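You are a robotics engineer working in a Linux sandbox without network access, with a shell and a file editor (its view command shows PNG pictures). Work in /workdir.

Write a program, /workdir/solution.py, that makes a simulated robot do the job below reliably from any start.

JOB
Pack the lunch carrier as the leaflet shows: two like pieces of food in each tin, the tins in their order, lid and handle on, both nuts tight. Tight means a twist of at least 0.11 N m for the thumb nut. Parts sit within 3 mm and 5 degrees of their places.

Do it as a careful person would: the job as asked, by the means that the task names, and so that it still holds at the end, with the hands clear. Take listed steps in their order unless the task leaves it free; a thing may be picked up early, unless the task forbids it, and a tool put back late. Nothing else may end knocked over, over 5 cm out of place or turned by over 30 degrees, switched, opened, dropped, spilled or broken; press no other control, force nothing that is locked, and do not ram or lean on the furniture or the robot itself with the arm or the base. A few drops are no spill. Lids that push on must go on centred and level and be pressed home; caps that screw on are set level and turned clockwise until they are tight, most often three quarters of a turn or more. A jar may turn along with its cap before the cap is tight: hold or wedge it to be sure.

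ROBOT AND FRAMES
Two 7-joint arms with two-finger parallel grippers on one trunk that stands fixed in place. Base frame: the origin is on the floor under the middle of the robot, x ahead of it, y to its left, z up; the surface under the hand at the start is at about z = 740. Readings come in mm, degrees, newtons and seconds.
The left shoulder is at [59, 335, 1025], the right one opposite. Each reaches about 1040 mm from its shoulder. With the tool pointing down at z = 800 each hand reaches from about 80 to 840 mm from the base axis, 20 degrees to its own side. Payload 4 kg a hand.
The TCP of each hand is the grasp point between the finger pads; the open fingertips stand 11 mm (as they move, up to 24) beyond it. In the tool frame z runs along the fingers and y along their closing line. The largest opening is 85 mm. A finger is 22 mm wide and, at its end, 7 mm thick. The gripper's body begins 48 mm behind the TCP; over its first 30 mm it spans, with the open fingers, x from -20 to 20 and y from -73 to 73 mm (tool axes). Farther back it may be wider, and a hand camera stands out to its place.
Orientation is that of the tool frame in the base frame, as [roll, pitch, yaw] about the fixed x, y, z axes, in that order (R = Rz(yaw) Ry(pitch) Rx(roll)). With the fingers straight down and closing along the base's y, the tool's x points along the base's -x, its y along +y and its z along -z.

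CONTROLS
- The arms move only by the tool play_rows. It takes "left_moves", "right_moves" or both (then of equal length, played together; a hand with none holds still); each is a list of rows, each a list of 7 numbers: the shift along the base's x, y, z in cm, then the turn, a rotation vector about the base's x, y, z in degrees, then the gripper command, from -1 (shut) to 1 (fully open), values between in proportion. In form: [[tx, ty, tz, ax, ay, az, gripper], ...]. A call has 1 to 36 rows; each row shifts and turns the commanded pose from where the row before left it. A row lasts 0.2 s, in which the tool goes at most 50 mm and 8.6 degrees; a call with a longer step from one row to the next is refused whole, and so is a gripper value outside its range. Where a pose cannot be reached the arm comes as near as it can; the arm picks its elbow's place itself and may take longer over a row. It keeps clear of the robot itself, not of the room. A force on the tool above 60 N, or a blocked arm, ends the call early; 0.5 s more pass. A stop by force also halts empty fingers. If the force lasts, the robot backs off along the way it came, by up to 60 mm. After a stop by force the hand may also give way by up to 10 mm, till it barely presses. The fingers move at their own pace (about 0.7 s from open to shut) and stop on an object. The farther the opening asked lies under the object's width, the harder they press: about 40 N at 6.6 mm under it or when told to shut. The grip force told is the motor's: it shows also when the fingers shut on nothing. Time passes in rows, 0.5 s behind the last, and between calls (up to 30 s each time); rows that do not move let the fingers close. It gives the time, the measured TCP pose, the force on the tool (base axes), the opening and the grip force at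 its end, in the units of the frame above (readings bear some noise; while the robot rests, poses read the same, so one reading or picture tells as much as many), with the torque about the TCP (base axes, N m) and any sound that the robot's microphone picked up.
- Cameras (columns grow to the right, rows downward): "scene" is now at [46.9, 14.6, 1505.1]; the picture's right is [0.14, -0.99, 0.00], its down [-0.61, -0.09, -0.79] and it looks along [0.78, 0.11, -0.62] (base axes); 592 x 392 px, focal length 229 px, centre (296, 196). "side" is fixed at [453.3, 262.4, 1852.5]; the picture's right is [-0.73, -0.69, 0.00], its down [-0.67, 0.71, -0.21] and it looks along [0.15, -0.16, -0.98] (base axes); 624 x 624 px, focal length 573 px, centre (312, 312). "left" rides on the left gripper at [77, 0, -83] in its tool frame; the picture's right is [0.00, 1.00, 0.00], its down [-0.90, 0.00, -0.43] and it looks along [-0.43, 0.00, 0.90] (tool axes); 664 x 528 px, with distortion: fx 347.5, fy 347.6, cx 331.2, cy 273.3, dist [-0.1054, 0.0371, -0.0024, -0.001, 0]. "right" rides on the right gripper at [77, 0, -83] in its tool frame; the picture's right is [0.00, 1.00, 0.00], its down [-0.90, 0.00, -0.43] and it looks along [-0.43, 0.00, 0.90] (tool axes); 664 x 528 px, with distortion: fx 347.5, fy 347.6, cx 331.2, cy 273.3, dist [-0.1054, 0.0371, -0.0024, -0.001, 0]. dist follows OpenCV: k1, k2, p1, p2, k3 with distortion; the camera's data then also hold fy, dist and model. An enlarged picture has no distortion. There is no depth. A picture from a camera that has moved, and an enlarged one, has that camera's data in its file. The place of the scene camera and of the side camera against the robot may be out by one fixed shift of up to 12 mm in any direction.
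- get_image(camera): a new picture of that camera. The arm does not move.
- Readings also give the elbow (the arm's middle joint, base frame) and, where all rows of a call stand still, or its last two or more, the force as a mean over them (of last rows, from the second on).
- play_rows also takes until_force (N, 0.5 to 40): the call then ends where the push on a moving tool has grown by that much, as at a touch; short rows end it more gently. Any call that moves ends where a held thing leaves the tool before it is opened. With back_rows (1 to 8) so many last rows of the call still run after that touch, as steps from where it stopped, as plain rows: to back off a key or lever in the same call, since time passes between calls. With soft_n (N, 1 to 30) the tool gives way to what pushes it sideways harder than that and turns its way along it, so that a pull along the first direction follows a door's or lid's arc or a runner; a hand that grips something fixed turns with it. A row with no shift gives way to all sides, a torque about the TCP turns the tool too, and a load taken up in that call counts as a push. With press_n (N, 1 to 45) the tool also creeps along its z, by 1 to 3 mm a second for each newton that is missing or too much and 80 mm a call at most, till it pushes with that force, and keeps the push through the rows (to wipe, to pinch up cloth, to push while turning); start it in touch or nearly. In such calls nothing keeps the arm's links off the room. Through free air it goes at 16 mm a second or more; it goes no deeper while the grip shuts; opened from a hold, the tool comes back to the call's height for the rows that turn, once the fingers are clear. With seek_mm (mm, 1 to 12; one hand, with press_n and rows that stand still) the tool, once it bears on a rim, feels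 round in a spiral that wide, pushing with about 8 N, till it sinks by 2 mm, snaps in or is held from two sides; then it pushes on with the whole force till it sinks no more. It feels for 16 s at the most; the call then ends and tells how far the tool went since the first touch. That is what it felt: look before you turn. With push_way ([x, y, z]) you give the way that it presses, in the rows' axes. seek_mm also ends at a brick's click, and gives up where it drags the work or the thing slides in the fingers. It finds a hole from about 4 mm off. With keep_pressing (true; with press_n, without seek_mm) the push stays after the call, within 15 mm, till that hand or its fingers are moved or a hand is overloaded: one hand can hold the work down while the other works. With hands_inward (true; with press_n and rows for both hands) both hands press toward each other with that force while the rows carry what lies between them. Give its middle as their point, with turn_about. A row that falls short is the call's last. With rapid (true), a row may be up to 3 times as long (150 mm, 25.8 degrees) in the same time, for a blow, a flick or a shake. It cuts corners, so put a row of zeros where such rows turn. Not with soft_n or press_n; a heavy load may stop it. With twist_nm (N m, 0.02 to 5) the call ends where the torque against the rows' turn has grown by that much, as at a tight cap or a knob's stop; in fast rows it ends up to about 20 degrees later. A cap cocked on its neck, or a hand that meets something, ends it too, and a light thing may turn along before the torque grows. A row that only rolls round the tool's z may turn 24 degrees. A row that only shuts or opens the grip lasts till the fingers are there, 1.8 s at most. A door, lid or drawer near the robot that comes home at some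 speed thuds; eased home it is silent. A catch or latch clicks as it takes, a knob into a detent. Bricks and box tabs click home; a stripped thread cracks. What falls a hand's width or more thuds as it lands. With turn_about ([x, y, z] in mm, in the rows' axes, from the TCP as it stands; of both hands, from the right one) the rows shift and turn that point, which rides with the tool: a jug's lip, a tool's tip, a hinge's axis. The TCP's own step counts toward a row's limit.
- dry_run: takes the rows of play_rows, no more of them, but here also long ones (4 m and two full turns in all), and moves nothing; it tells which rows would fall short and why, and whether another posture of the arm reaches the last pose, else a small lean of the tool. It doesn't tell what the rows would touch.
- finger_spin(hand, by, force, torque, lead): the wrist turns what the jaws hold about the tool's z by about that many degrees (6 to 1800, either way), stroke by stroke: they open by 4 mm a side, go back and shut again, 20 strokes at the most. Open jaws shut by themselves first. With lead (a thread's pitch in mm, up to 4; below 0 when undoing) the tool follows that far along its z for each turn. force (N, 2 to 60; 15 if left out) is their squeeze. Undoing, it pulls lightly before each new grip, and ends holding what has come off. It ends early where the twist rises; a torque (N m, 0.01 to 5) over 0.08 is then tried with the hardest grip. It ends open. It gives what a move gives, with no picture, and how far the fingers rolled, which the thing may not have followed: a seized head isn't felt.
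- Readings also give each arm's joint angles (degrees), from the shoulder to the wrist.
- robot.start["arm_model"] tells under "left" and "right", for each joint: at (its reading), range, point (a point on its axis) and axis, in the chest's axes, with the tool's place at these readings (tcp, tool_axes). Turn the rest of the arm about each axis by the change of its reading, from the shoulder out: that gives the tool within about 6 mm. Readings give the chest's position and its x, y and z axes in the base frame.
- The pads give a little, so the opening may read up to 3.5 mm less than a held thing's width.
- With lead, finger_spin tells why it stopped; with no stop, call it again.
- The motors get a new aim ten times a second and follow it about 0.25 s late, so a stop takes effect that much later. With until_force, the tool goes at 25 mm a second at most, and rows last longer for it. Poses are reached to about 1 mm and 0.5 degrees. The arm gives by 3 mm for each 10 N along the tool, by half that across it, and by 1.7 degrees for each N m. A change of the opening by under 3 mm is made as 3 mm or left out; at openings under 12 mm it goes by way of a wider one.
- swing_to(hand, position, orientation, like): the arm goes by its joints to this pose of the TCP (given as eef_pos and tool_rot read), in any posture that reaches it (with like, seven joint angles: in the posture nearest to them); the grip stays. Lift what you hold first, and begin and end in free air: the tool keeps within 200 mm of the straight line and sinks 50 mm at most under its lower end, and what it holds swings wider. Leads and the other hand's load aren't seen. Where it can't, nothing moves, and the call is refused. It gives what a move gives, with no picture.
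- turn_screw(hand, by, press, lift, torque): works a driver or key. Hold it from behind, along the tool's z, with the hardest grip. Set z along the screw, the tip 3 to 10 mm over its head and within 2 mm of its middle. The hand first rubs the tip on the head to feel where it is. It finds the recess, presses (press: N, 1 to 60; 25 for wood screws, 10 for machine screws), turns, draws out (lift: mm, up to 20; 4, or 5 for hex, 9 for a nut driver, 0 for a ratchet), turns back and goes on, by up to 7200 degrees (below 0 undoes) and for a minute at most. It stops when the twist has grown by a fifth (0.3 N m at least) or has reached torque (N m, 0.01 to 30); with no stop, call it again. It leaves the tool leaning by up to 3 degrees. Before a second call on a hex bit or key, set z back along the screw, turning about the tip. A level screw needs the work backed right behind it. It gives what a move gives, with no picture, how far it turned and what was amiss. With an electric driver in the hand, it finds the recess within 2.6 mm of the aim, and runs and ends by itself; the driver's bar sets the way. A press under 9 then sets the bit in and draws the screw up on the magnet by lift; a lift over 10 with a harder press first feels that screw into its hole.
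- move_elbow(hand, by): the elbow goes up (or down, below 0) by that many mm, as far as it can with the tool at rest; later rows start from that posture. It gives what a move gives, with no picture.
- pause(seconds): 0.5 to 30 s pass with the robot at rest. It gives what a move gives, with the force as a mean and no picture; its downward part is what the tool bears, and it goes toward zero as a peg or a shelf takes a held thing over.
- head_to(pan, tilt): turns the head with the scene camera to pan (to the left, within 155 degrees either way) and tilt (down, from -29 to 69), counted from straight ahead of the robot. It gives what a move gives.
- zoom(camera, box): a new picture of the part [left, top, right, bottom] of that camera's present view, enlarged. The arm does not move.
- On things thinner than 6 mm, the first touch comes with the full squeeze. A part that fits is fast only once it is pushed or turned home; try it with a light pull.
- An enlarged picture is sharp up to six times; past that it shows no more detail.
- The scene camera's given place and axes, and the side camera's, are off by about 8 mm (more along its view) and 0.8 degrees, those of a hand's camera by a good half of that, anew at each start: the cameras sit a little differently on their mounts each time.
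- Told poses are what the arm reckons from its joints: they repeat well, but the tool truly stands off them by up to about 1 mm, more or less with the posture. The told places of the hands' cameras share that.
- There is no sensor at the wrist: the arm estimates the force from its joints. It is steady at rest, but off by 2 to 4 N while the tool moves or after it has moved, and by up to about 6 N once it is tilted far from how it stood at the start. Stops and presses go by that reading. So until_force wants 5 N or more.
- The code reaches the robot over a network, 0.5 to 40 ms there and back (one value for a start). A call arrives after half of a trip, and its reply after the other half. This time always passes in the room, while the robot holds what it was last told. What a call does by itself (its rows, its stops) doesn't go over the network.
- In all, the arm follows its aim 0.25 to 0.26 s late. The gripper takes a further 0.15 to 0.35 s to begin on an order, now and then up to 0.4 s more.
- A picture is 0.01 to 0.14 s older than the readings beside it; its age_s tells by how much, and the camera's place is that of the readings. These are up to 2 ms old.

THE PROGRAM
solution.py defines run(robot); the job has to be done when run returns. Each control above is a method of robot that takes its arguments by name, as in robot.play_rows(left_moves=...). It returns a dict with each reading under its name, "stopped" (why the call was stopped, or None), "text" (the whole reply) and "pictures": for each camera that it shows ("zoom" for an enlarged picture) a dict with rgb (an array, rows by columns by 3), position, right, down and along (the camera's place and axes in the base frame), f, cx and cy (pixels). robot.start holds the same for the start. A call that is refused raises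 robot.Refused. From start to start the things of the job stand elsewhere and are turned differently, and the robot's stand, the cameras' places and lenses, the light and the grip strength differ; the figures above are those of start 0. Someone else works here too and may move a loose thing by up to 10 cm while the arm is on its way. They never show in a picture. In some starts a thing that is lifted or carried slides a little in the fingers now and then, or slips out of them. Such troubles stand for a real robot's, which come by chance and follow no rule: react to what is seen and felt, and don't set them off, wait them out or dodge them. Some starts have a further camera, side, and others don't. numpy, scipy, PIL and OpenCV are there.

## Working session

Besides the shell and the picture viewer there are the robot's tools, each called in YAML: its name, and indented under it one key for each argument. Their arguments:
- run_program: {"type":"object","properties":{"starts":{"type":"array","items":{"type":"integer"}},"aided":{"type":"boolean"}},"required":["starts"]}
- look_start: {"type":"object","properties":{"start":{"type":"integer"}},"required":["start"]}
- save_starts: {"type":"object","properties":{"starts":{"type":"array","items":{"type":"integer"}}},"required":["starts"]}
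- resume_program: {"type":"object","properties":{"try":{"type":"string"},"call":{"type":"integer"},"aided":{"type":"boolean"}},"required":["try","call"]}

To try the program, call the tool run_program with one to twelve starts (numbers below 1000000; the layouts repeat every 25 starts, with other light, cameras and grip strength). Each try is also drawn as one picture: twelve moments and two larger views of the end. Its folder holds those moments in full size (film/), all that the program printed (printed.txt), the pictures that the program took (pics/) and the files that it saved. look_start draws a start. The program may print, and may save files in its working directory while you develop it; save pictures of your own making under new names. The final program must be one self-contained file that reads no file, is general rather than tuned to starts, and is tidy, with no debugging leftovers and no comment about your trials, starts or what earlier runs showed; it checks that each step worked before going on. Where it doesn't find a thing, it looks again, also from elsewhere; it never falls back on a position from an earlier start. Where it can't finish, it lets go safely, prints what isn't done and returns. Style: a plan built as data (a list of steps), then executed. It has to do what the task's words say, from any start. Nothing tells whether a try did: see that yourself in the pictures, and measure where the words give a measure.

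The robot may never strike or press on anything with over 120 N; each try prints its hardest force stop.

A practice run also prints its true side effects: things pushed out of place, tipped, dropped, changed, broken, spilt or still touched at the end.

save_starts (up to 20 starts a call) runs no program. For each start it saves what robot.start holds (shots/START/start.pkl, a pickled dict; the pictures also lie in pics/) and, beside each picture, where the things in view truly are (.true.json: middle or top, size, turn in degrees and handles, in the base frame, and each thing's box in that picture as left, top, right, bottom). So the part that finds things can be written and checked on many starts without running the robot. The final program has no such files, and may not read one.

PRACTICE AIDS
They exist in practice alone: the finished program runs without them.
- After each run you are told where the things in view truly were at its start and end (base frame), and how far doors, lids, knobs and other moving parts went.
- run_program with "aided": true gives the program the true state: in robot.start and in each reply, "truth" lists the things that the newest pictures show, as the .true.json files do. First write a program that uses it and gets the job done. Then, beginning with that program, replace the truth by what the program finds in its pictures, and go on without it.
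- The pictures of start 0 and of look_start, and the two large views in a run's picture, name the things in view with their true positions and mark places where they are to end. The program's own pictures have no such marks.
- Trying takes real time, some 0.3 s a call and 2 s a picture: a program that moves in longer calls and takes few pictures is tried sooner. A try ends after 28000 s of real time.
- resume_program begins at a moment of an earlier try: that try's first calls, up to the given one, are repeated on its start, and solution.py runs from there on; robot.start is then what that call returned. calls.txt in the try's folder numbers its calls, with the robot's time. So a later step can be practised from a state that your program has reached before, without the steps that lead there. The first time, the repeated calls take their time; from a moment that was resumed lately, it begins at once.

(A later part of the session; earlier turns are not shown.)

```bash
cd /workdir && cat src/p7* | head -c 29000
```

```text
# ---------------------------------------------------------------------------------- the job

PARKING = {"left": pointing((430, 480, 1020), 180), "right": pointing((450, -380, 1020), 180)}
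SURVEY_STOPS = {"left": (570, 350, 130), "right": (-290, -60)}
SURVEY_STANCES = ((510, 1060, 35), (590, 1020, 20), (440, 1040, 40))  # x, z and tilt
LOOKOUTS = ((0, 70), (0, -70), (80, 0), (-80, 0))
HOVER = 7
LEAST_HOLD = 0.7
NUDGES = ((0, 0), (0, 0), (-1.3, 0), (1.3, 0), (0, 1.3), (0, -1.3))
NUT_SEAT, NUT_ON_ROD, NUT_GRIP, PITCH = 135, 141, 27.5, 1
RUN_DOWN = 360 * (NUT_ON_ROD - NUT_SEAT - 0.6) / PITCH  # the turn that leaves a nut just loose
HALF_STROKE = 40
TIGHT_TWIST = 0.3  # N m; well over the 0.11 asked for, as the arm's reading is coarse


class Packer:
    """The robot at its bench; its steps can be begun again after any trouble."""

    def __init__(self, robot):
        link = Link(robot)
        self.arms = self.turner, self.helper = Arm(link, "left"), Arm(link, "right")
        self.bench = Bench()
        self.dice = np.random.default_rng(0)  # so that a second attempt differs from the first

    # Moving and looking

    def use(self, arm):
        """Sends the other arm out of this one's way."""
        for other in self.arms:
            if other is not arm:
                self.park(other)
        arm.is_parked = False

    def park(self, arm):
        if not arm.is_parked:
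            arm.travel(PARKING[arm.side])
            arm.is_parked = True

    def reset(self, arm):
        """Parks an empty hand with its arm in an easy posture."""
        arm.move(*arm.ladder(arm.tool, TRAVEL_HEIGHT + 30))
        arm.swing(PARKING[arm.side])
        arm.is_parked = True

    def circle(self, arm, point, height):
        """Slanting views of a point from all round, with the hand at this height."""
        self.use(arm)
        views, outward = [], bearing(point - arm.shoulder)
        tool = arm.tool if arm.load else pointing(point, outward + 180, 20)
        distance = 0.36 * (height + 80 - point[2])
        for shift in carried(spin(outward + 45), spot(0, distance)[::4]):
            arm.travel(overlook(arm, tool, point + shift, height), height)
            views.append(self.look(arm))
        return views

    def scan(self, arm, x, z, tilt):
        """Views of this arm's side of the table; they also calibrate its camera."""
        self.use(arm)
        snapshots = []
        arm.opening = FULL_OPENING
        for y in SURVEY_STOPS[arm.side]:
            arm.move(pointing((x, y, z), 180, tilt))
            snapshots.append(arm.snap())
            arm.set_jaws(FULL_OPENING - arm.opening)
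            snapshots.append(arm.snap())
        arm.calibrate(snapshots)
        return [arm.view(snapshot) for snapshot in snapshots]

    def overview(self, stance):
        for arm in self.arms:
            self.reset(arm)
        return [view for arm in self.arms[::-1] for view in self.scan(arm, *stance)]

    def survey(self):
        """Finds everything on the table, from other stances if the first does not do."""
        for stance in SURVEY_STANCES:
            missing = self.bench.take_stock(self.overview(stance))
            if not missing:
                return
        raise Trouble(f"not seen: {', '.join(missing)}")

    def look(self, arm):
        """A view past the fingers and their load, which also tells how the load lies in them."""
        view, thing = arm.view(), arm.load
        if thing is None:
            return view
        kind = thing.kind
        frame, quality = fit(kind.shape, [view], view.tool @ inv(arm.anchor), kind.play)
        slipped = best_of(kind.shape, [view], kind.slips(view.tool, arm.anchor), 0.7)
        slipped, merit = fit(kind.shape, [view], slipped, kind.play, FINE)
        if merit > quality + (0.12 if kind is NUT else 0.03):  # a nut looks alike in many poses
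            frame, quality, arm.anchor = slipped, merit, inv(slipped) @ view.tool
        is_felt = arm.reading("finger_force") > LEAST_HOLD and abs(arm.gap - kind.jaws.width) < 2.8
        if not (is_felt or kind in FOODS and quality > 0.45):
            thing.frame, thing.is_lost, arm.load = levelled(frame, TABLE), True, None
            thing.losses += 1
            raise Trouble(f"the {thing.name} is not in the hand")
        thing.frame, arm.grip, arm.sureness = frame, inv(frame) @ view.tool, quality
        return view.cover(thing.hulls())

    def seek(self, arm, thing):
        """Looks for a thing round about its last place, and then over the whole table."""
        bench = self.bench
        views = self.circle(arm, place_of(thing.frame), TRAVEL_HEIGHT + 20)
        if bench.follow(thing, views, 240):
            return
        if arm.load or not bench.follow(thing, views + self.overview(SURVEY_STANCES[0]), 1000):
            thing.is_lost = thing is not bench.carrier
            raise Trouble(f"the {thing.name} is not to be seen")

    def nearest_arm(self, thing):
        return min(self.arms, key=lambda arm: apart(pose(arm.shoulder), thing.frame))

    def find(self, arm, thing, view):
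        """Measures a thing and its neighbours; tells whether it was where it was expected."""
        bench, expected = self.bench, thing.frame
        if not bench.follow(thing, [view]):
            self.seek(arm, thing)
            return False
        for other in bench.loose:
            rim = carried(other.frame, spot(other.kind.ring[1], other.kind.radius + 5))
            if (other not in (thing, arm.load) and not other.is_lost
                    and apart(other.frame, thing.frame) < 260
                    and view.shows(view.project(rim)).all()):
                bench.follow(other, [view])
        turn = 0 if thing.kind.is_round else wrap(yaw_of(thing.frame) - yaw_of(expected))
        return apart(thing.frame, expected) < 10 and abs(turn) < 8

    # Taking

    def approach(self, thing, choose):
        """Brings a hand just over a thing; `choose` gives the cost, arm, grip and tool pose.

        Returns the arm and the tool pose in which it is to shut.
        """
        bench = self.bench
        body = bench.carrier if thing in bench.seats else thing
        for _ in range(4):
            cost, arm, grip, tool = choose()
            if not np.isfinite(cost):
                raise Trouble(f"no hand can take the {thing.name}")
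            self.use(arm)
            arm.rise()
            arm.opening = thing.kind.jaws.opening
            arm.travel(overlook(arm, tool, place_of(thing.frame), TRAVEL_HEIGHT))
            planned, far = levelled(thing.frame), arm.view()
            if not self.find(arm, body, far):
                continue
            if thing.kind.is_round:
                planned = pose(place_of(planned)) @ spin(yaw_of(tool @ inv(grip)))
                thing.frame = pose(place_of(thing.frame)) @ spin(yaw_of(planned))
            hold = inv(planned) @ tool
            arm.travel(raised(thing.frame @ hold, 45))
            near = arm.view()
            if bench.confirm(body, [near]) and bench.confirm(body, [far, near]):
                return arm, thing.frame @ hold
        raise Trouble(f"the {thing.name} does not stay in one place")

    def grasp(self, arm, thing, tool):
        """Goes down to the tool pose, shuts the fingers and checks what lies between them."""
        kind = thing.kind
        if kind in FOODS:
            arm.move(raised(tool, 8))
            arm.feel(raised(tool, -14), force=5, step=2.5)
            lift = arm.tool[2, 3] + 3.8 - 0.06 * tilt_of(tool) - tool[2, 3]
            if not -6 < lift < (12 if self.bench.is_in_tin(thing) else 3):
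                raise Trouble(f"the fingers did not find the floor by the {thing.name}")
            arm.move(raised(tool, lift))
        elif arm.feel(tool, force=7) and not arm.is_at(tool):
            raise Trouble(f"the fingers met something by the {thing.name}")
        self.close_on(arm, thing, kind.jaws)

    def close_on(self, arm, thing, jaws):
        for tighter in [0.6 * min(max(thing.losses - 1, 0), 3)] if jaws.is_soft else (0, 0.9, 1.8):
            force = arm.squeeze(max(jaws.squeeze - tighter, 0))
            if (force > LEAST_HOLD or jaws.is_soft) and abs(arm.gap - jaws.width) < 2.8:
                return
            arm.set_jaws(jaws.opening)
        raise Trouble(f"the fingers did not close on the {thing.name}")

    def turn_up(self, thing):
        """Turns a fallen thing toward upright by tilting the hand; if that fails, it goes back."""
        arm, jaws, pick, put = choose_turn(self.arms, self.bench, thing, self.dice)
        self.reset(arm)
        self.use(arm)
        arm.opening = jaws.opening
        arm.travel(raised(pick, 40))
        if arm.feel(pick, force=7) and not arm.is_at(pick):
            raise Trouble(f"the fingers met something by the {thing.name}")
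        self.close_on(arm, thing, jaws)
        grip = inv(thing.frame) @ arm.tool
        for tool, height in ((put, 12), (pick, 40)):
            with suppress(Trouble):
                arm.travel(raised(tool, height))
                arm.feel(tool, force=6)
                break
        thing.frame = arm.tool @ inv(grip)
        arm.set_jaws(jaws.opening)
        self.reset(arm)

    def retrieve(self, thing):
        """Finds a thing that is lost and stands it up if it has fallen over."""
        bench = self.bench
        for _ in range(5):
            self.seek(self.nearest_arm(thing), thing)
            if not thing.kind.fall:
                return
            thing.is_lost = True
            height = max([thing.frame[2, 3] + thing.kind.height + 90]
                         + [other.frame[2, 3] + other.kind.height + 45 for other in bench.others()
                            if apart(other.frame, thing.frame) < 330])
            views = self.circle(self.nearest_arm(thing), place_of(thing.frame), height)
            if not bench.follow(thing, views, 70):
                raise Trouble(f"the {thing.name} is not to be seen from near by")
            if slant_of(thing.frame) < 15:
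                return
            thing.is_lost = True
            self.turn_up(thing)
        raise Trouble(f"the {thing.name} does not stand up")

    def take(self, thing, goal):
        """Picks a thing up in a way that suits its goal, and returns the arm."""
        if thing.is_lost:
            self.retrieve(thing)
        arm, tool = self.approach(thing, lambda: choose_grasp(self.arms, self.bench, thing, goal))
        self.grasp(arm, thing, tool)
        grip = inv(thing.frame) @ arm.tool
        if thing.kind.is_round:
            grip = pose((0, -grip[1, 3], 0)) @ grip
        arm.load, arm.grip, arm.anchor = thing, grip, grip
        arm.move(raised(arm.tool, 25), step=9)
        return arm

    # Putting

    def let_go(self, arm):
        thing = arm.load
        thing.frame, arm.load = arm.tool @ inv(arm.grip), None
        arm.set_jaws(thing.kind.jaws.release)

    def carrying_height(self, arm):
        """The tool's height at which its load passes over everything."""
        return self.bench.top() + 18 + arm.grip[2, 3]

    def set_down(self, arm, goal):
        """Stands the load at a free place."""
        thing = arm.load
        self.look(arm)
        cost, tool = way_down(arm, self.bench, thing, arm.grip, goal)
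        if not np.isfinite(cost):
            raise Trouble(f"the {thing.name} cannot be set down")
        rest = tool @ inv(arm.grip)
        arm.travel(raised(tool, 20), self.carrying_height(arm))
        self.look(arm)
        arm.feel(raised(rest @ arm.grip, 0.5 if thing.kind in FOODS else -12), force=6, step=3)
        self.let_go(arm)
        thing.frame = levelled(thing.frame, goal[2, 3])

    def put_aside(self, arm):
        """Stands the load on the table near its arm; what can fall over has to be found anew."""
        thing = arm.load
        self.set_down(arm, handy_places(self.bench, thing, arm)[0])
        thing.is_lost = thing.kind.fall is not None

    def guide(self, kind, seat):
        """The edges of the carrier that a part of this kind has to be fitted to."""
        shape = self.bench.carrier_kind().shape

        def near_rod(eye):
            edges = shape(eye)
            return edges[norm(edges[:, :2] - seat[:2, 3], axis=1) < 14]

        def rods_shape(eye):
            return self.bench.rods_shape(eye, tip_weight=3)

        return {NUT: near_rod, TIN: rods_shape, HANDLE: rods_shape}.get(kind, shape)

    def bring(self, arm, seat):
        """Carries the load to the carrier; returns its seated pose on that and a view of it."""
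        bench, thing, carrier = self.bench, arm.load, self.bench.carrier
        view = self.look(arm)
        for _ in range(3):
            goal = carrier.frame @ seat
            cost, tool = way_down(arm, bench, thing, arm.grip, goal)
            if not np.isfinite(cost):
                break
            rest = inv(carrier.frame) @ tool @ inv(arm.grip)
            above = raised(tool, self.carrying_height(arm) - tool[2, 3])
            eye = place_of(inv(carrier.frame) @ above @ arm.mount)
            edges = [carried(carrier.frame, shape(eye)[:, :3])
                     for shape in (self.guide(thing.kind, seat), bench.carrier_kind().shape)]
            enough = 0.5 if thing.kind in FOODS else 1
            arm.travel(vantage(arm, view, above, *edges, enough), above[2, 3])
            view = self.look(arm)
            if arm.sureness < 0.5 and thing.kind not in FOODS:
                break
            if self.find(arm, carrier, view):
                return rest, view
        raise Trouble(f"the {thing.name} cannot be brought to its place as it is held")

    def aim(self, arm, rest, entry, far):
        """Holds the load just over where it enters and measures it against the carrier."""
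        bench, kind, carrier = self.bench, arm.load.kind, self.bench.carrier
        hover = raised(carrier.frame @ rest @ arm.grip, entry + HOVER + 5 * (kind is NUT))
        arm.travel(hover, max(arm.tool[2, 3], hover[2, 3]))
        views = [far, self.look(arm)]
        if not bench.confirm(carrier, views):
            raise Trouble("the carrier has been moved")
        spread = (1, 1, FIXED, FIXED, FIXED, FIXED if kind is NUT else 0.5)
        frame, quality = settle(self.guide(kind, rest), views, carrier.frame, spread)
        if quality > 0.35:
            bench.note(carrier, frame)

    def sound(self, arm, goal, entry):
        """Feels how a nut hangs in the fingers, by setting its rim on the rod's tip.

        Returns the height of the tool at that touch.
        """
        tool = raised(goal @ arm.grip, entry) @ pose((0, 5.5, 0))
        arm.move(raised(tool, HOVER + 5))
        for _ in range(2):
            if not arm.feel(raised(tool, -9), force=7, step=2):
                raise Trouble("the nut did not meet the rod")
            level = arm.tool[2, 3]
            sag = level + 0.4 - tool[2, 3]
            if sag < 3:
                break
        sight = place_of(arm.tool @ inv(arm.grip)) - place_of(arm.tool @ arm.mount)
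        arm.anchor = inv(pose(-sag * sight / sight[2]) @ arm.tool @ inv(arm.grip)) @ arm.tool
        arm.move(raised(arm.tool, 4))
        self.look(arm)
        return level

    def thread(self, arm, goal, entry):
        """Feels a nut down over its rod; tells whether it has sunk to the start of the thread."""
        level = self.sound(arm, goal, entry)
        tool = goal @ arm.grip
        tool = raised(tool, level - tool[2, 3])
        arm.move(raised(tool, 4))
        has_met = arm.feel(raised(tool, -20), force=9, step=2)
        self.look(arm)
        return has_met and level - arm.tool[2, 3] > entry - 1

    def lower(self, arm, goal, entry):
        """Feels the load down from over its entry; tells whether it has reached its goal."""
        thing, tool = arm.load, goal @ arm.grip
        if thing.kind in FOODS:
            arm.move(raised(tool, entry))
            for _ in range(2):
                if arm.tool[2, 3] > tool[2, 3] + 3:
                    arm.feel(raised(tool, 1), force=6)
            return arm.tool[2, 3] < tool[2, 3] + 10
        force = 6 if thing.kind is TIN else 9
        arm.move(raised(tool, entry + 4))
        entered = raised(tool, max(entry - 10, -3))
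        is_free = not arm.feel(entered, force=force, step=2) and arm.tool[2, 3] < entered[2, 3] + 3
        self.look(arm)
        height = thing.frame[2, 3] - goal[2, 3]
        if is_free and tilt_of(thing.frame) < 3.5 and entry > 10:
            arm.feel(raised(arm.tool, -height - 2), force=force + 2, step=5)
            self.look(arm)
            height = thing.frame[2, 3] - goal[2, 3]
        return height < 2.5 and tilt_of(thing.frame) < 4

    def sits(self, thing, seat, views):
        """Whether the views show a part at its seat, or as near to it as it is to be got."""
        bench, kind = self.bench, thing.kind
        guess = levelled(thing.frame, (bench.carrier.frame @ seat)[2, 3])
        frame, quality = settle(kind.shape, views, guess, kind.standing)
        if kind not in FOODS:
            frame, quality = fit(kind.shape, views, frame, (2, 2, 2, 2, 2, kind.standing[5]))
        bench.seats[thing] = seat
        is_seen = bench.confirm(bench.carrier, views) and quality > 0.45
        error = inv(thing.frame) @ frame
        tolerance = 1.5 + 0.5 * thing.placings if kind in FOODS else 2.5
        if is_seen and norm(place_of(error)) < tolerance and tilt_of(error) < 2.5:
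            return True
        del bench.seats[thing]
        thing.frame, thing.is_lost = frame if is_seen else guess, not is_seen
        return False

    def has_landed(self, thing, seat):
        """Whether a part that was lost over its seat has dropped on to it."""
        bench, last_seen, goal = self.bench, thing.frame, self.bench.carrier.frame @ seat
        if not thing.is_lost or thing.kind in FOODS or apart(last_seen, goal) > 40:
            return False
        views = self.circle(self.nearest_arm(thing), place_of(goal), bench.top() + 130)
        thing.frame, thing.is_lost, thing.wound = goal, False, 0
        if looks_like(thing.kind, views, goal) and self.sits(thing, seat, views):
            return True
        thing.frame, thing.is_lost = last_seen, True
        return False

    def inspect(self, arm, thing, seat):
        """Looks whether a part that has been let go sits at its seat, and notes it as packed."""
        thing.placings, thing.wound = thing.placings + 1, 0
        arm.move(raised(arm.tool, 45))
        views, height = [arm.view()], self.bench.top() + 75
        for x, y in ((0, 0), *LOOKOUTS[:2]):
            point = place_of(thing.frame) + (0.6 * x, 0.6 * y, 0)
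            arm.travel(overlook(arm, arm.tool, point, height), height)
            views.append(arm.view())
            if self.sits(thing, seat, views):
                return
        raise Trouble(f"the {thing.name} does not sit right")

    # Steps

    def pack(self, name, seat):
        """Brings a loose part of this name to its seat on the carrier."""
        bench = self.bench
        arm = next((arm for arm in self.arms if arm.load), None)
        if arm is None:
            goal = bench.carrier.frame @ seat
            thing = min((thing for thing in bench.loose if thing.name == name),
                        key=lambda thing: (not thing.is_lost, apart(thing.frame, goal)))
            if self.has_landed(thing, seat):
                return
            arm = self.take(thing, goal)
        thing, kind = arm.load, arm.load.kind
        entry = {TIN: ROD_TOP - EAR_UNDERSIDE - seat[2, 3], HANDLE: ROD_TOP - seat[2, 3],
                 NUT: ROD_TOP - seat[2, 3], LID: LID_SPIGOT}.get(kind, TIN_HEIGHT - TIN_FLOOR)
        insert = self.thread if kind is NUT else self.lower
        for _ in range(len(NUDGES) if kind is NUT else 2):
            rest, far = self.bring(arm, seat)
            self.aim(arm, rest, entry, far)
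            nudge = pose(arm.tool[:3, :2] @ NUDGES[thing.misses % len(NUDGES)] * (1, 1, 0))
            if insert(arm, nudge @ bench.carrier.frame @ rest, entry):
                self.let_go(arm)
                self.inspect(arm, thing, seat)
                return
            thing.misses += 1
        raise Trouble(f"the {thing.name} does not go in")

    def draw_near(self):
        """Slides the carrier by its tin to where both hands can work on it."""
        bench, carrier = self.bench, self.bench.carrier
        target = work_spot(bench, self.turner, self.helper)
        for nut in [thing for thing in bench.loose if thing.kind is NUT]:
            holder = next((arm for arm in self.arms if arm.load is nut), None)
            if holder or nut.is_lost or is_in_the_way([nut.frame], carrier.frame, target)[0]:
                goal = place_aside(bench, nut, target, self.turner)
                self.set_down(holder or self.take(nut, goal), goal)
        for is_last in [False] * 4 + [True]:
            skew = wrap(yaw_of(target) - yaw_of(carrier.frame), 180)
            if apart(carrier.frame, target) < 12 and abs(skew) < 8:
                return
            if is_last:
                raise Trouble("the carrier does not come along")
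            self.slide(target)

    def slide(self, target):
        bench, carrier, tin = self.bench, self.bench.carrier, self.bench.packed(TIN)[-1]
        arm, tool = self.approach(tin, lambda: choose_slide(self.arms, bench, tin, target))
        self.grasp(arm, tin, tool)
        arm.feel(*raised(slide_tools(arm, bench, tool, target), 2), force=25, step=8)
        arm.move(raised(arm.tool, tool[2, 3] - arm.tool[2, 3]))
        bench.note(carrier, levelled(arm.tool @ inv(tool) @ carrier.frame, carrier.frame[2, 3]))
        arm.set_jaws(TIN.jaws.release)
        arm.travel(overlook(arm, arm.tool, place_of(carrier.frame), TRAVEL_HEIGHT))
        self.find(arm, carrier, arm.view())

    # Nuts

    def stroke(self, nut):
        """The first and last tool pose of a clockwise stroke that keeps clear of the handle."""
        arm = self.turner
        outward = bearing(place_of(nut.frame) - place_of(self.bench.carrier.frame))
        angles = outward + np.arange(HALF_STROKE, -HALF_STROKE - 1, -2)
        tools = pointing(place_of(nut.frame) + (0, 0, NUT_GRIP), angles)
        able = (np.abs(arm.twist(tools) - 180) < TWIST_SPAN + 8) & (arm.overreach(tools) < 0)
        if able.sum() < 15:
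            raise Trouble("the nut is out of reach")
        return tools[able][[0, -1]]

    def gauge(self, nut, height=0):
        """Looks from both ends of the stroke; returns how far the nut stands over its seat."""
        arm, bench, carrier = self.turner, self.bench, self.bench.carrier
        shape, views = bench.carrier_kind().shape, []
        for end in (1, 0):
            tool = raised(self.stroke(nut)[end], height)
            if not arm.is_at(tool):
                arm.move(tool, turn=20)
            views.append(arm.view())
            top, quality = settle(nut_shape, views, nut.frame, (5, 5, 1, FIXED, FIXED, FIXED))
            guess = pose((place_of(top) - place_of(nut.frame)) * (1, 1, 0)) @ carrier.frame
            turns = turned(guess, np.outer(np.arange(-30, 5), (0, 0, 1)), place_of(top))
            frame, merit = fit(shape, views, best_of(shape, views, turns, 0.8),
                               (1, 1, FIXED, FIXED, FIXED, 2))
            if min(quality, merit) < 0.4:
                raise Trouble("the nut is not where it was")
            bench.seats[nut] = inv(frame) @ top
            bench.note(carrier, frame)
        return nut.frame[2, 3] - TABLE - NUT_SEAT

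    def reach_for(self, nut):
        """Puts the open fingers round a nut; returns how far that stands over its seat."""
        arm, carrier = self.turner, self.bench.carrier
        self.use(arm)
        arm.rise()
        arm.opening = NUT.jaws.release
        middle = place_of(raised(carrier.frame, NUT_SEAT))
        arm.travel(overlook(arm, self.stroke(nut)[1], middle, TRAVEL_HEIGHT + 20))
        self.find(arm, carrier, arm.view())
        arm.travel(raised(self.stroke(nut)[1], 30))
        gap = self.gauge(nut, 30)
        if arm.feel(self.stroke(nut)[0], force=7):
            raise Trouble("the fingers met something by the nut")
        return gap

    def turn(self, nut, is_near):
        """One stroke, in short pushes near the seat; tells whether the nut has come to a stop.

        A stop shows as a twist that ends two pushes running, or as the nut's corners prying the
        fingers apart.
        """
        arm, (first, last) = self.turner, self.stroke(nut)
        if norm(place_of(first) - place_of(arm.tool)) > 0.8:
            arm.move(first)
        arm.set_jaws(NUT.jaws.squeeze)
        if abs(arm.gap - NUT.jaws.width) > 2.5:
            raise Trouble("the fingers did not close on the nut")
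        last, balks, least_gap = raised(last, -PITCH * HALF_STROKE / 180), 0, arm.gap
        while balks < 2 and (left := wrap(yaw_of(arm.tool) - yaw_of(last))) > 5:
            yaw, is_near = yaw_of(arm.tool), is_near or balks > 0
            if is_near:
                rows = arm.rows([turned(last, (0, 0, max(left - 11.5, 0)))], 1, 3)
                has_balked = arm.play(rows, twist_nm=TIGHT_TWIST)
            else:
                has_balked = arm.play(arm.rows([last], 1, 14), twist_nm=0.4)
            progress, least_gap = wrap(yaw - yaw_of(arm.tool)), min(least_gap, arm.gap)
            nut.wound += progress
            is_pried = arm.gap > least_gap + 0.35 and arm.reading("finger_force") > 14
            balks = 2 if is_pried else balks + 1 if has_balked else 0
            if not has_balked and progress < 2:
                break
        arm.set_jaws(NUT.jaws.release)
        return balks == 2

    def nut_on(self, side):
        return next(nut for nut in self.bench.packed(NUT) if self.bench.seats[nut][0, 3] * side > 0)

    def run_down(self, side):
        """Turns a nut down to just over its seat."""
        nut = self.nut_on(side)
        gap, stops = self.reach_for(nut), 0
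        for _ in range(40):
            if gap < 0.3 or gap < 2 and (nut.wound > RUN_DOWN or stops):
                return
            if stops > 1:
                raise Trouble("the nut is stuck above its seat")
            stops = stops + 1 if self.turn(nut, gap < 1.8 or stops > 0) else 0
            gap = self.gauge(nut)
        raise Trouble("the nut does not run down")

    def tighten(self):
        """Gives the nuts a stroke each in turn, until each has come to a stop twice running."""
        stops = 0
        for side in SIDES * 8:
            nut = self.nut_on(side)
            self.reach_for(nut)
            has_stopped = self.turn(nut, True)
            stops = stops + 1 if self.gauge(nut) < 2 and has_stopped else 0
            if stops == 4:
                return
        raise Trouble("the nuts do not come tight")

    # Clearing up

    def finish(self):
        for arm in self.arms:
            self.park(arm)

    def recover(self):
        """Puts down what the hands still hold and takes them away."""
        for arm in self.arms:
            if arm.load:
                arm.move(*arm.ladder(arm.tool, self.carrying_height(arm)))
                with suppress(Trouble):
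                    self.put_aside(arm)
            if not (arm.load or arm.is_parked):
                if arm.reading("finger_force") > LEAST_HOLD:
                    arm.set_jaws(min(arm.gap + 10, FULL_OPENING))
                self.reset(arm)


@dataclass(frozen=True)
class Step:
    title: str
    action: Callable
    arguments: tuple = ()


def packing(name, x=0, y=0, z=0):
    return Step(f"pack the {name}", Packer.pack, (name, pose((x, y, z))))


def filling(food, tier):
    height = FRAME_TOP + TIN_HEIGHT * tier + TIN_FLOOR
    return [packing(food, y=29 * side, z=height) for side in SIDES]


PLAN = [
    Step("find the parts", Packer.survey),
    packing("green tin", z=FRAME_TOP),
    Step("draw the carrier near", Packer.draw_near),
    *filling("vine leaf", 0),
    packing("red tin", z=FRAME_TOP + TIN_HEIGHT),
    *filling("kibbeh", 1),
    packing("yellow tin", z=FRAME_TOP + 2 * TIN_HEIGHT),
    *filling("biscuit", 2),
    packing("lid", z=121),
    packing("handle", z=131),
    packing("nut", x=ROD_X, z=NUT_ON_ROD),
    Step("run the first nut down", Packer.run_down, (1,)),
    packing("nut", x=-ROD_X, z=NUT_ON_ROD),
    Step("run the second nut down", Packer.run_down, (-1,)),
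    Step("tighten both nuts", Packer.tighten),
    Step("take the hands away", Packer.finish),
]
ATTEMPTS = 8


def run(robot):
    packer = Packer(robot)
    for number, step in enumerate(PLAN):
        for attempt in range(ATTEMPTS):
            try:
                if attempt:
                    packer.recover()
                step.action(packer, *step.arguments)
                break
            except Trouble as trouble:
                print(f"{step.title}: {trouble}")
        else:
            with suppress(Trouble):
                packer.recover()
            print("Not
```

```bash
cd /workdir && sed -n 118,150p src/p5*; echo ......; tail -12 src/p7*; cat build.sh; cat src/dev_trace.py; cat dev/sub.py; ls dev | head -100 | tr '\n' ' '
```

```text
              for size in ((14, 0, FRAME_TOP), (3, 0, ROD_TOP))]
HANDLE_JAWS, NUT_JAWS = Jaws(50, 0, 18.7, 45), Jaws(42, 18, 24, 33)

FRAME = Kind("frame", frame_shape, [(0, 0, 63, 0, FRAME_TOP), *FRAME_RODS], (62.5, 6, 0),
             spot(FRAME_TOP, 40), lambda red, green, blue: blue > 0.55 * red)
TIN = Kind("tin", tin_shape, [(0, 0, TIN_RADIUS, 0, TIN_HEIGHT), *TIN_EARS], (TIN_INSIDE, 39, 0),
           grips=np.vstack([grips_at((0, 58.6 * side, 26), 10, (0, 8, 16, 24, -8, -16), (0, 180))
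                            for side in SIDES]),
           play=(2, 1, 2, 2, 3, 2), jaws=Jaws(30, 0, 4.3, 20))
LID = Kind("lid", lid_shape, [(0, 0, 60, 0, LID_FACE), (0, 0, 11.2, LID_FACE, 29)],
           (60, LID_FACE, 0), spot(29, 5), lambda red, green, blue: red < 150, is_round=True,
           grips=grips_at((0, 0, 21), 17, (0, 10, 20, 28, 35), rise=0.06),
           play=(2, 0.4, 2, 0.5, 3, FIXED), jaws=Jaws(50, 0, 22.3, 45))
HANDLE = Kind("handle", handle_shape, HANDLE_GRIP + HANDLE_FEET, (12.55, HANDLE_FOOT, ROD_X),
              grips=grips_at((0, 0, BAR_HEIGHT), 8, (0, 8, 16, 24, -8, -16), (0,),
                             (0, 8, 16, 24, -8, -16, -24)),
              play=(3, 1, 2, 2, 3, 1.5), jaws=HANDLE_JAWS,
              fall=Fall({0: handle_shape, 94: handle_side_shape}, [(14.85, 0), (10.7, 62)],
                        BAR_HEIGHT, {0: Jaws(85, 60, 72, 85), 2: HANDLE_JAWS}))
NUT = Kind("nut", nut_shape, [(0, 0, 12.5, 0, NUT_HEIGHT)], (NUT_RADIUS, NUT_HEIGHT, 0),
           spot(NUT_HEIGHT, 8), lambda red, green, blue: red > 80 and blue < green,
           is_round=True, grips=grips_at((0, 0, 10), 16.5, (22, 28, 35), rise=0.12),
           play=(1.5, 0.4, 1, FIXED, 1, FIXED), jaws=NUT_JAWS,
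           fall=Fall({0: nut_shape, 90: nut_side_shape, 180: nut_base_shape},
                     [(7.5, 0), (11.7, NUT_COLLAR), (11.7, NUT_HEIGHT)], 10,
                     {0: NUT_JAWS, 2: Jaws(36, 12, 15.5, 30)}))
VINE_LEAF = food("vine leaf", [(12, 0), (19, 2), (21.1, 8), (21.1, 13), (19.8, 16.5), (12, 21)],
                 (0, 30, 90), Jaws(56, 39.7, 39.7, 50, is_soft=True), greenness=(0.79, 2))
KIBBEH = food("kibbeh", [(19.5, 0), (21.1, 6), (20.6, 12), (17, 19.5), (7, 26)],
              (0, 30, 75, 105, 145, 180), Jaws(56, 38, 40.8, 50), greenness=(0, 0.53))
BISCUIT = food("biscuit", [(20.2, 0), (20.9, 4.5), (20.2, 11), (16, 18), (6, 22)],
               (0, 30, 75, 105, 180), Jaws(56, 39.6, 42, 50), greenness=(0.53, 0.79))
FOODS = (VINE_LEAF, KIBBEH, BISCUIT)
......
                if attempt:
                    packer.recover()
                step.action(packer, *step.arguments)
                break
            except Trouble as trouble:
                print(f"{step.title}: {trouble}")
        else:
            with suppress(Trouble):
                packer.recover()
            print("Not done: " + "; ".join(step.title for step in PLAN[number:]))
            return
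    print("The lunch carrier is packed.")
#!/bin/bash
# build.sh [final | N]: N = number of plan steps to run, with tracing
cd /workdir
python3 - "$1" <<'PY'
import sys,glob
parts=[open(f).read().strip('\n') for f in sorted(glob.glob('src/p[0-9]_*.py'))]
s='\n\n\n'.join(parts)+'\n'
if sys.argv[1]!='final': s+=open('src/dev_rec.py').read()+f'_LAST={sys.argv[1] or 99}\n'+open('src/dev_trace.py').read()
open('solution.py','w').write(s)
PY
python3 -m py_compile solution.py; rm -rf __pycache__
_fit=fit; _run=run; _R=[None]; _P=[None]
_NAMES={'tin_shape':' tin','frame_shape':'frame','lid_shape':'lid','handle_shape':'handle','nut_shape':'nut','shape':'frame','rods_shape':'frame','near_rod':'frame'}
import sys as _sys
def _s(T): return f'{np.round(place_of(T),1)} y{yaw_of(T):.1f} t{tilt_of(T):.1f}'
def fit(shape,views,guess,spread,*a):
    f,q=_fit(shape,views,guess,spread,*a); who=_sys._getframe(1).f_code.co_name
    k=1
    while who in('confirm','settle','sits'): k+=1; who=_sys._getframe(k).f_code.co_name
    if who not in('locate','calibrate','try_rest'):
        nm=_NAMES.get(shape.__name__); d=inv(guess)@f
        ts=[t for n,l in _R[0].truth.items() for t in l if (nm in n if nm else any(w in n for w in('vine','kibbeh','biscuit')))]
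        tr=''
        if ts:
            h=lambda t:(t['foot_top_z'][1]-t['foot_top_z'][0])/2
            t=min(ts,key=lambda t:norm(np.array(t['centre'])-carried(f,np.array([[0,0,h(t)]]))[0]))
            e=carried(f,np.array([[0,0,h(t) if t['tilt']<3 else {' tin':20,'handle':31,'lid':14.5,'nut':8}.get(nm,11)]]))[0]-t['centre']
            tr=f"| err {e} yaw {wrap(yaw_of(f)-t['yaw'],180):.1f} ttilt {t['tilt']}"
        _log(f'     {who} {shape.__name__[:6]} v{len(views)} q{q:.2f} {_s(f)} d{place_of(d)}{turn_of(d)}',tr)
    return f,q
_ranked=ranked; _ct=choose_turn
def _near(name,p):
    key={'nut':'thumb nut'}.get(name,name); ts=[t for n,l in _R[0].truth.items() for t in l if key in n]
    t=min(ts,key=lambda t:norm(p-t['centre']),default=None)
    return t and (t['centre'],t['tilt'])
def ranked(s):
    s=list(s); fr=_sys._getframe(1)
    if fr.f_code.co_name=='rummage':
        th=fr.f_locals['thing']; s.sort(key=lambda x:-x[0]); c=lambda f:carried(f,np.array([[0,0,th.kind.height/2]]))[0]
        _log('XX  rummage',th.name,f'#{_R[0].n}',[(round(float(q),2),*c(f).round().astype(int).tolist(),round(slant_of(f))) for q,f in s[:3]],'true',_near(th.name,c(s[0][1] if s else th.frame)))
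    return _ranked(s)
def choose_turn(arms,b,th,d):
    arm,jaws,pick,put=_ct(arms,b,th,d); sg=lambda T:round(tilt_of(T)*np.sign(T[2,0]))
    _log(f'XX  turn #{_R[0].n} {arm.side[0]} w{jaws.width} {sg(pick)} tw{arm.twist(pick)-180:.0f} -> {sg(put)} tw{arm.twist(put)-180:.0f} {place_of(put).round()} left {slant_of(put@inv(pick)@th.frame):.0f}')
    return arm,jaws,pick,put
def print(*a): _b.print(*a); _log('!!',*a)
def _step(step):
    def act(p,*a):
        _P[0]=p; _log(f'== {step.title} #{_R[0].n} t{_R[0].t} cpu{_time.process_time():.0f}'); return step.action(p,*a)
    return Step(step.title,act,step.arguments)
PLAN=[_step(s) for s in PLAN][:_LAST]
def run(robot):
    _R[0]=robot if isinstance(robot,_Rec) else _Rec(robot)
    try: _run(_R[0])
    except Exception: _log(_tb.format_exc()); _b.print(_tb.format_exc()[-600:])
    _log(f'== end #{_R[0].n} t{_R[0].t} cpu{_time.process_time():.0f}')
def sub(f,a,b,n=1):
    f='/workdir/src/'+f if not f.startswith('/') else f
    import glob
    f=glob.glob(f+'*')[0]
    s=open(f).read(); assert s.count(a)>=1,(f,a)
    if n: assert s.count(a)==n,(f,a,s.count(a))
    open(f,'w').write(s.replace(a,b))
def cut(f,a,b,new):
    import glob
    f=glob.glob('/workdir/src/'+f+'*')[0]; s=open(f).read(); assert s.count(a)==1,(a,s.count(a))
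    i=s.index(a); j=s.index(b,i+1) if b else len(s)
    open(f,'w').write(s[:i]+new+s[j:])
ba.py base.py bias.py cal8_0.json cal8_10.json cal8_15.json cal8_23.json cal8_6.json cal_0_left_cam.json cal_0_left_tcp.json cal_4_left_cam.json cal_4_left_tcp.json cal_6_left_cam.json cal_6_left_tcp.json colours.pkl f.sh f0.png f1.png f2.png f2.py f3.png f3.py f4.png fing.json fit_fing.py fit_tin.py foodgr.py fp.pkl h0.png h1.png h2.png h3.png h4.png handle.pkl jj.py jo.py judge.py l0.png l1.png l2.png l3.png l4.png leaves.png lg.sh m1.png m2.png m3.png mont.py off.py replay.py res.pkl scenes0.png scenes1.png scenes2.png scr.py src_022 src_028 src_030 src_031 src_032 src_033 stack.py sub.py summ.py summ.txt t0.png t1.png t1.py t10.py t11.py t12.py t13.py t14.py t15.py t16.py t17.py t18.py t19.py t2.png t2.py t20.py t21.py t22.py t23.py t24.py t25.py t26.py t27.py t28.py t29.py t3.png t3.py t30.py t31.py t32.py t33.py t34.py t35.py t36.py t37.py 
```

```bash
cd /workdir && cat dev/replay.py; cat dev/judge.py; cat dev/f.sh; cat dev/x_fall.py | head -80; df -h /workdir | tail -1; du -sh runs; ls runs | tail -30 | tr '\n' ' '
```

```text
"""replay.py RUN...: reruns the present source on recorded replies, keeping what aim() saw"""
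from off import *
class End(Exception): pass
class Fake:
    class Refused(Exception): pass
    def __init__(s,R): s.R=R; s.n=0; s.start=R.reply(0); s.truth=None
    def __getattr__(s,name):
        def f(**k):
            s.n+=1
            if s.n not in s.R.rep:
                if s.n>max(s.R.rep): raise End('end')
                raise s.Refused('recorded')
            if s.R.rep[s.n][0]!=name: raise End(f'diverged at {s.n}')
            o=s.R.reply(s.n) if s.R.rep[s.n][2]['pictures'] else s.R.rep[s.n][2]
            if o.get('truth'): s.truth=o['truth']
            return o
        return f
if __name__=='__main__':
  import off; _settle=off.settle
  for d in sys.argv[1:]:
    R=Run(d); F=Fake(R); cases=[]
    def settle(shape,views,guess,spread):
        out=_settle(shape,views,guess,spread); fr=sys._getframe(1)
        if fr.f_code.co_name=='aim':
            L=fr.f_locals; b=L['bench']
            cases.append(dict(run=d,n=F.n,kind=L['kind'].name,rest=L['rest'],guess=guess,out=out,truth=F.truth,load=L['arm'].load.frame,
                seats=[(b.parts.index(t),s) for t,s in b.seats.items()],views=[(v.picture,v.camera,v.tool,v.clear) for v in views]))
        return out
    import off; off.settle=settle
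    try: run(F)
    except End as e: print(d,e)
    pickle.dump(cases,open(f'/tmp/aim_{d}.pkl','wb')); print(d,len(cases),F.n,flush=True)
"""judge.py RUNPREFIX: errors of the parts against the frame in the last aided truth"""
import sys,glob,numpy as np
sys.path.insert(0,'/workdir/dev')
from scr import load,wrap
SEAT={'vine':[(0,29),(0,-29)],'kibbeh':[(0,29),(0,-29)],'biscuit':[(0,29),(0,-29)],'green':[(0,0)],'red':[(0,0)],'yellow':[(0,0)],'lid':[(0,0)],'handle':[(0,0)],'nut':[(75,0),(-75,0)]}
def errs(T):
    c=[t for t in T if 'frame' in t['name']]
    if not c: return {}
    c=c[0]; a=np.radians(c['yaw']); R=np.array([[np.cos(a),np.sin(a)],[-np.sin(a),np.cos(a)]]); out={}
    for t in T:
        for k,ss in SEAT.items():
            if k in t['name']:
                p=R@(np.array(t['centre'][:2])-c['centre'][:2]); i=int(np.argmin([np.hypot(*(p-s)) for s in ss]))
                if np.hypot(*(p-ss[i]))<25: out[k,i]=(p-ss[i],t['tilt'],t['centre'][2])
    return out
if __name__=='__main__':
  for d in sorted(glob.glob(f'/workdir/runs/{sys.argv[1]}*')):
    R=load(d.split('/')[-1]); H={}
    for n,name,k,o in R:
        if name=='get_image':
            for key,v in errs(o.get('truth') or []).items(): H.setdefault(key,[]).append(v)
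    s=''
    for key,v in H.items():
        e=np.mean([x[0] for x in v[-8:]],0); m=np.hypot(*e)
        s+=f" {key[0][0] if key[0] not in('kibbeh',) else 'k'}{m:.1f}"+(f"/t{v[-1][1]:.0f}" if v[-1][1]>1 else '')+('*' if m>2.7 or v[-1][1]>4 else '')
    print(d.split('/')[-1],s)
#!/bin/bash
sed -E 's/ Tz [-0-9.]+//; s/ j7 [-0-9.]+//; s/\["?.?stopped in row ([0-9]+) \([a-z]+ hand\): (the force on the tool changed|the held thing left).*/STOP\1 \2/; s/\{.until_force.: ([0-9]+)\}/uf\1/; s/ +/ /g; s/-0\.([] ])/0\1/g; s/ 0\. / 0 /g' | cut -c1-${1:-170}

def _fall(p):
    b=p.bench; rng=np.random.default_rng(int(abs(place_of(b.carrier.frame)[0]*100)))
    first=lambda k:[t for t in b.parts if t.kind is k]
    jobs=[(first(NUT)[0],0),(first(HANDLE)[0],1),(first(KIBBEH)[0],1),(first(BISCUIT)[0],1),(first(NUT)[1],0)]
    for thing,tilted in jobs:
        try:
            _log('XX',thing.name,f'#{_R[0].n} t{_R[0].t}')
            places=free_places(b,thing); goal=places[np.argmin(apart(places,pose((680,place_of(thing.frame)[1],0)))+rng.uniform(0,80,len(places)))] if tilted else thing.frame
            globals()['way_down']=lambda arm,bench,thing,grip,goal:(0,goal@grip)
            try: arm=p.take(thing,goal)
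            finally: globals()['way_down']=_wd
            if tilted and thing.kind is HANDLE:
                arm.travel(raised(arm.tool,60),900); arm.move(arm.within_reach(turned(arm.tool,45*rng.choice([-1,1])*thing.frame[:3,0]))); arm.set_jaws(60)
            elif tilted:
                pt=place_of(goal)+(0,0,rng.uniform(55,110))
                arm.travel(pointing(pt,bearing(pt-arm.shoulder)+180+rng.uniform(-40,40),rng.uniform(45,62)),950)
                arm.set_jaws(thing.kind.jaws.opening)
            else:
                arm.move(arm.within_reach(raised(arm.tool,rng.uniform(5,70))))
                arm.opening=thing.kind.jaws.opening
                arm.play([[0,0,12,0,0,0]]*4+[STILL])
            thing.frame=levelled(arm.tool@inv(arm.grip),TABLE); thing.is_lost=True; arm.load=None
        except Trouble as e:
            _log('XX trouble in setup',thing.name,e)
            if not any(a.load for a in p.arms) and not thing.is_lost: p.recover(); continue
        for attempt in range(3):
            try:
                p.recover()
                for a in p.arms:
                    if a.load: p.put_aside(a); thing.is_lost=True
                p.retrieve(thing); _log('XX  DONE',_near(thing.name,place_of(thing.frame)),place_of(thing.frame)); break
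            except Trouble as e: _log('XX  trouble',f'#{_R[0].n}',e)
        else: _log('XX  FAILED'); thing.is_lost=True
    p.recover()
_wd=way_down
PLAN=[PLAN[0],_step(Step('fall',_fall))]
/dev/vda        252G   14G   68G  17% /
11G	runs
032_start56 032_start57 032_start58 032_start59 032_start60 032_start61 033_start62 033_start63 033_start64 033_start65 033_start66 033_start67 033_start68 033_start69 033_start70 033_start71 033_start72 033_start73 034_start74 034_start75 034_start76 034_start77 034_start78 034_start79 034_start80 034_start81 034_start82 034_start83 034_start84 034_start85 
```

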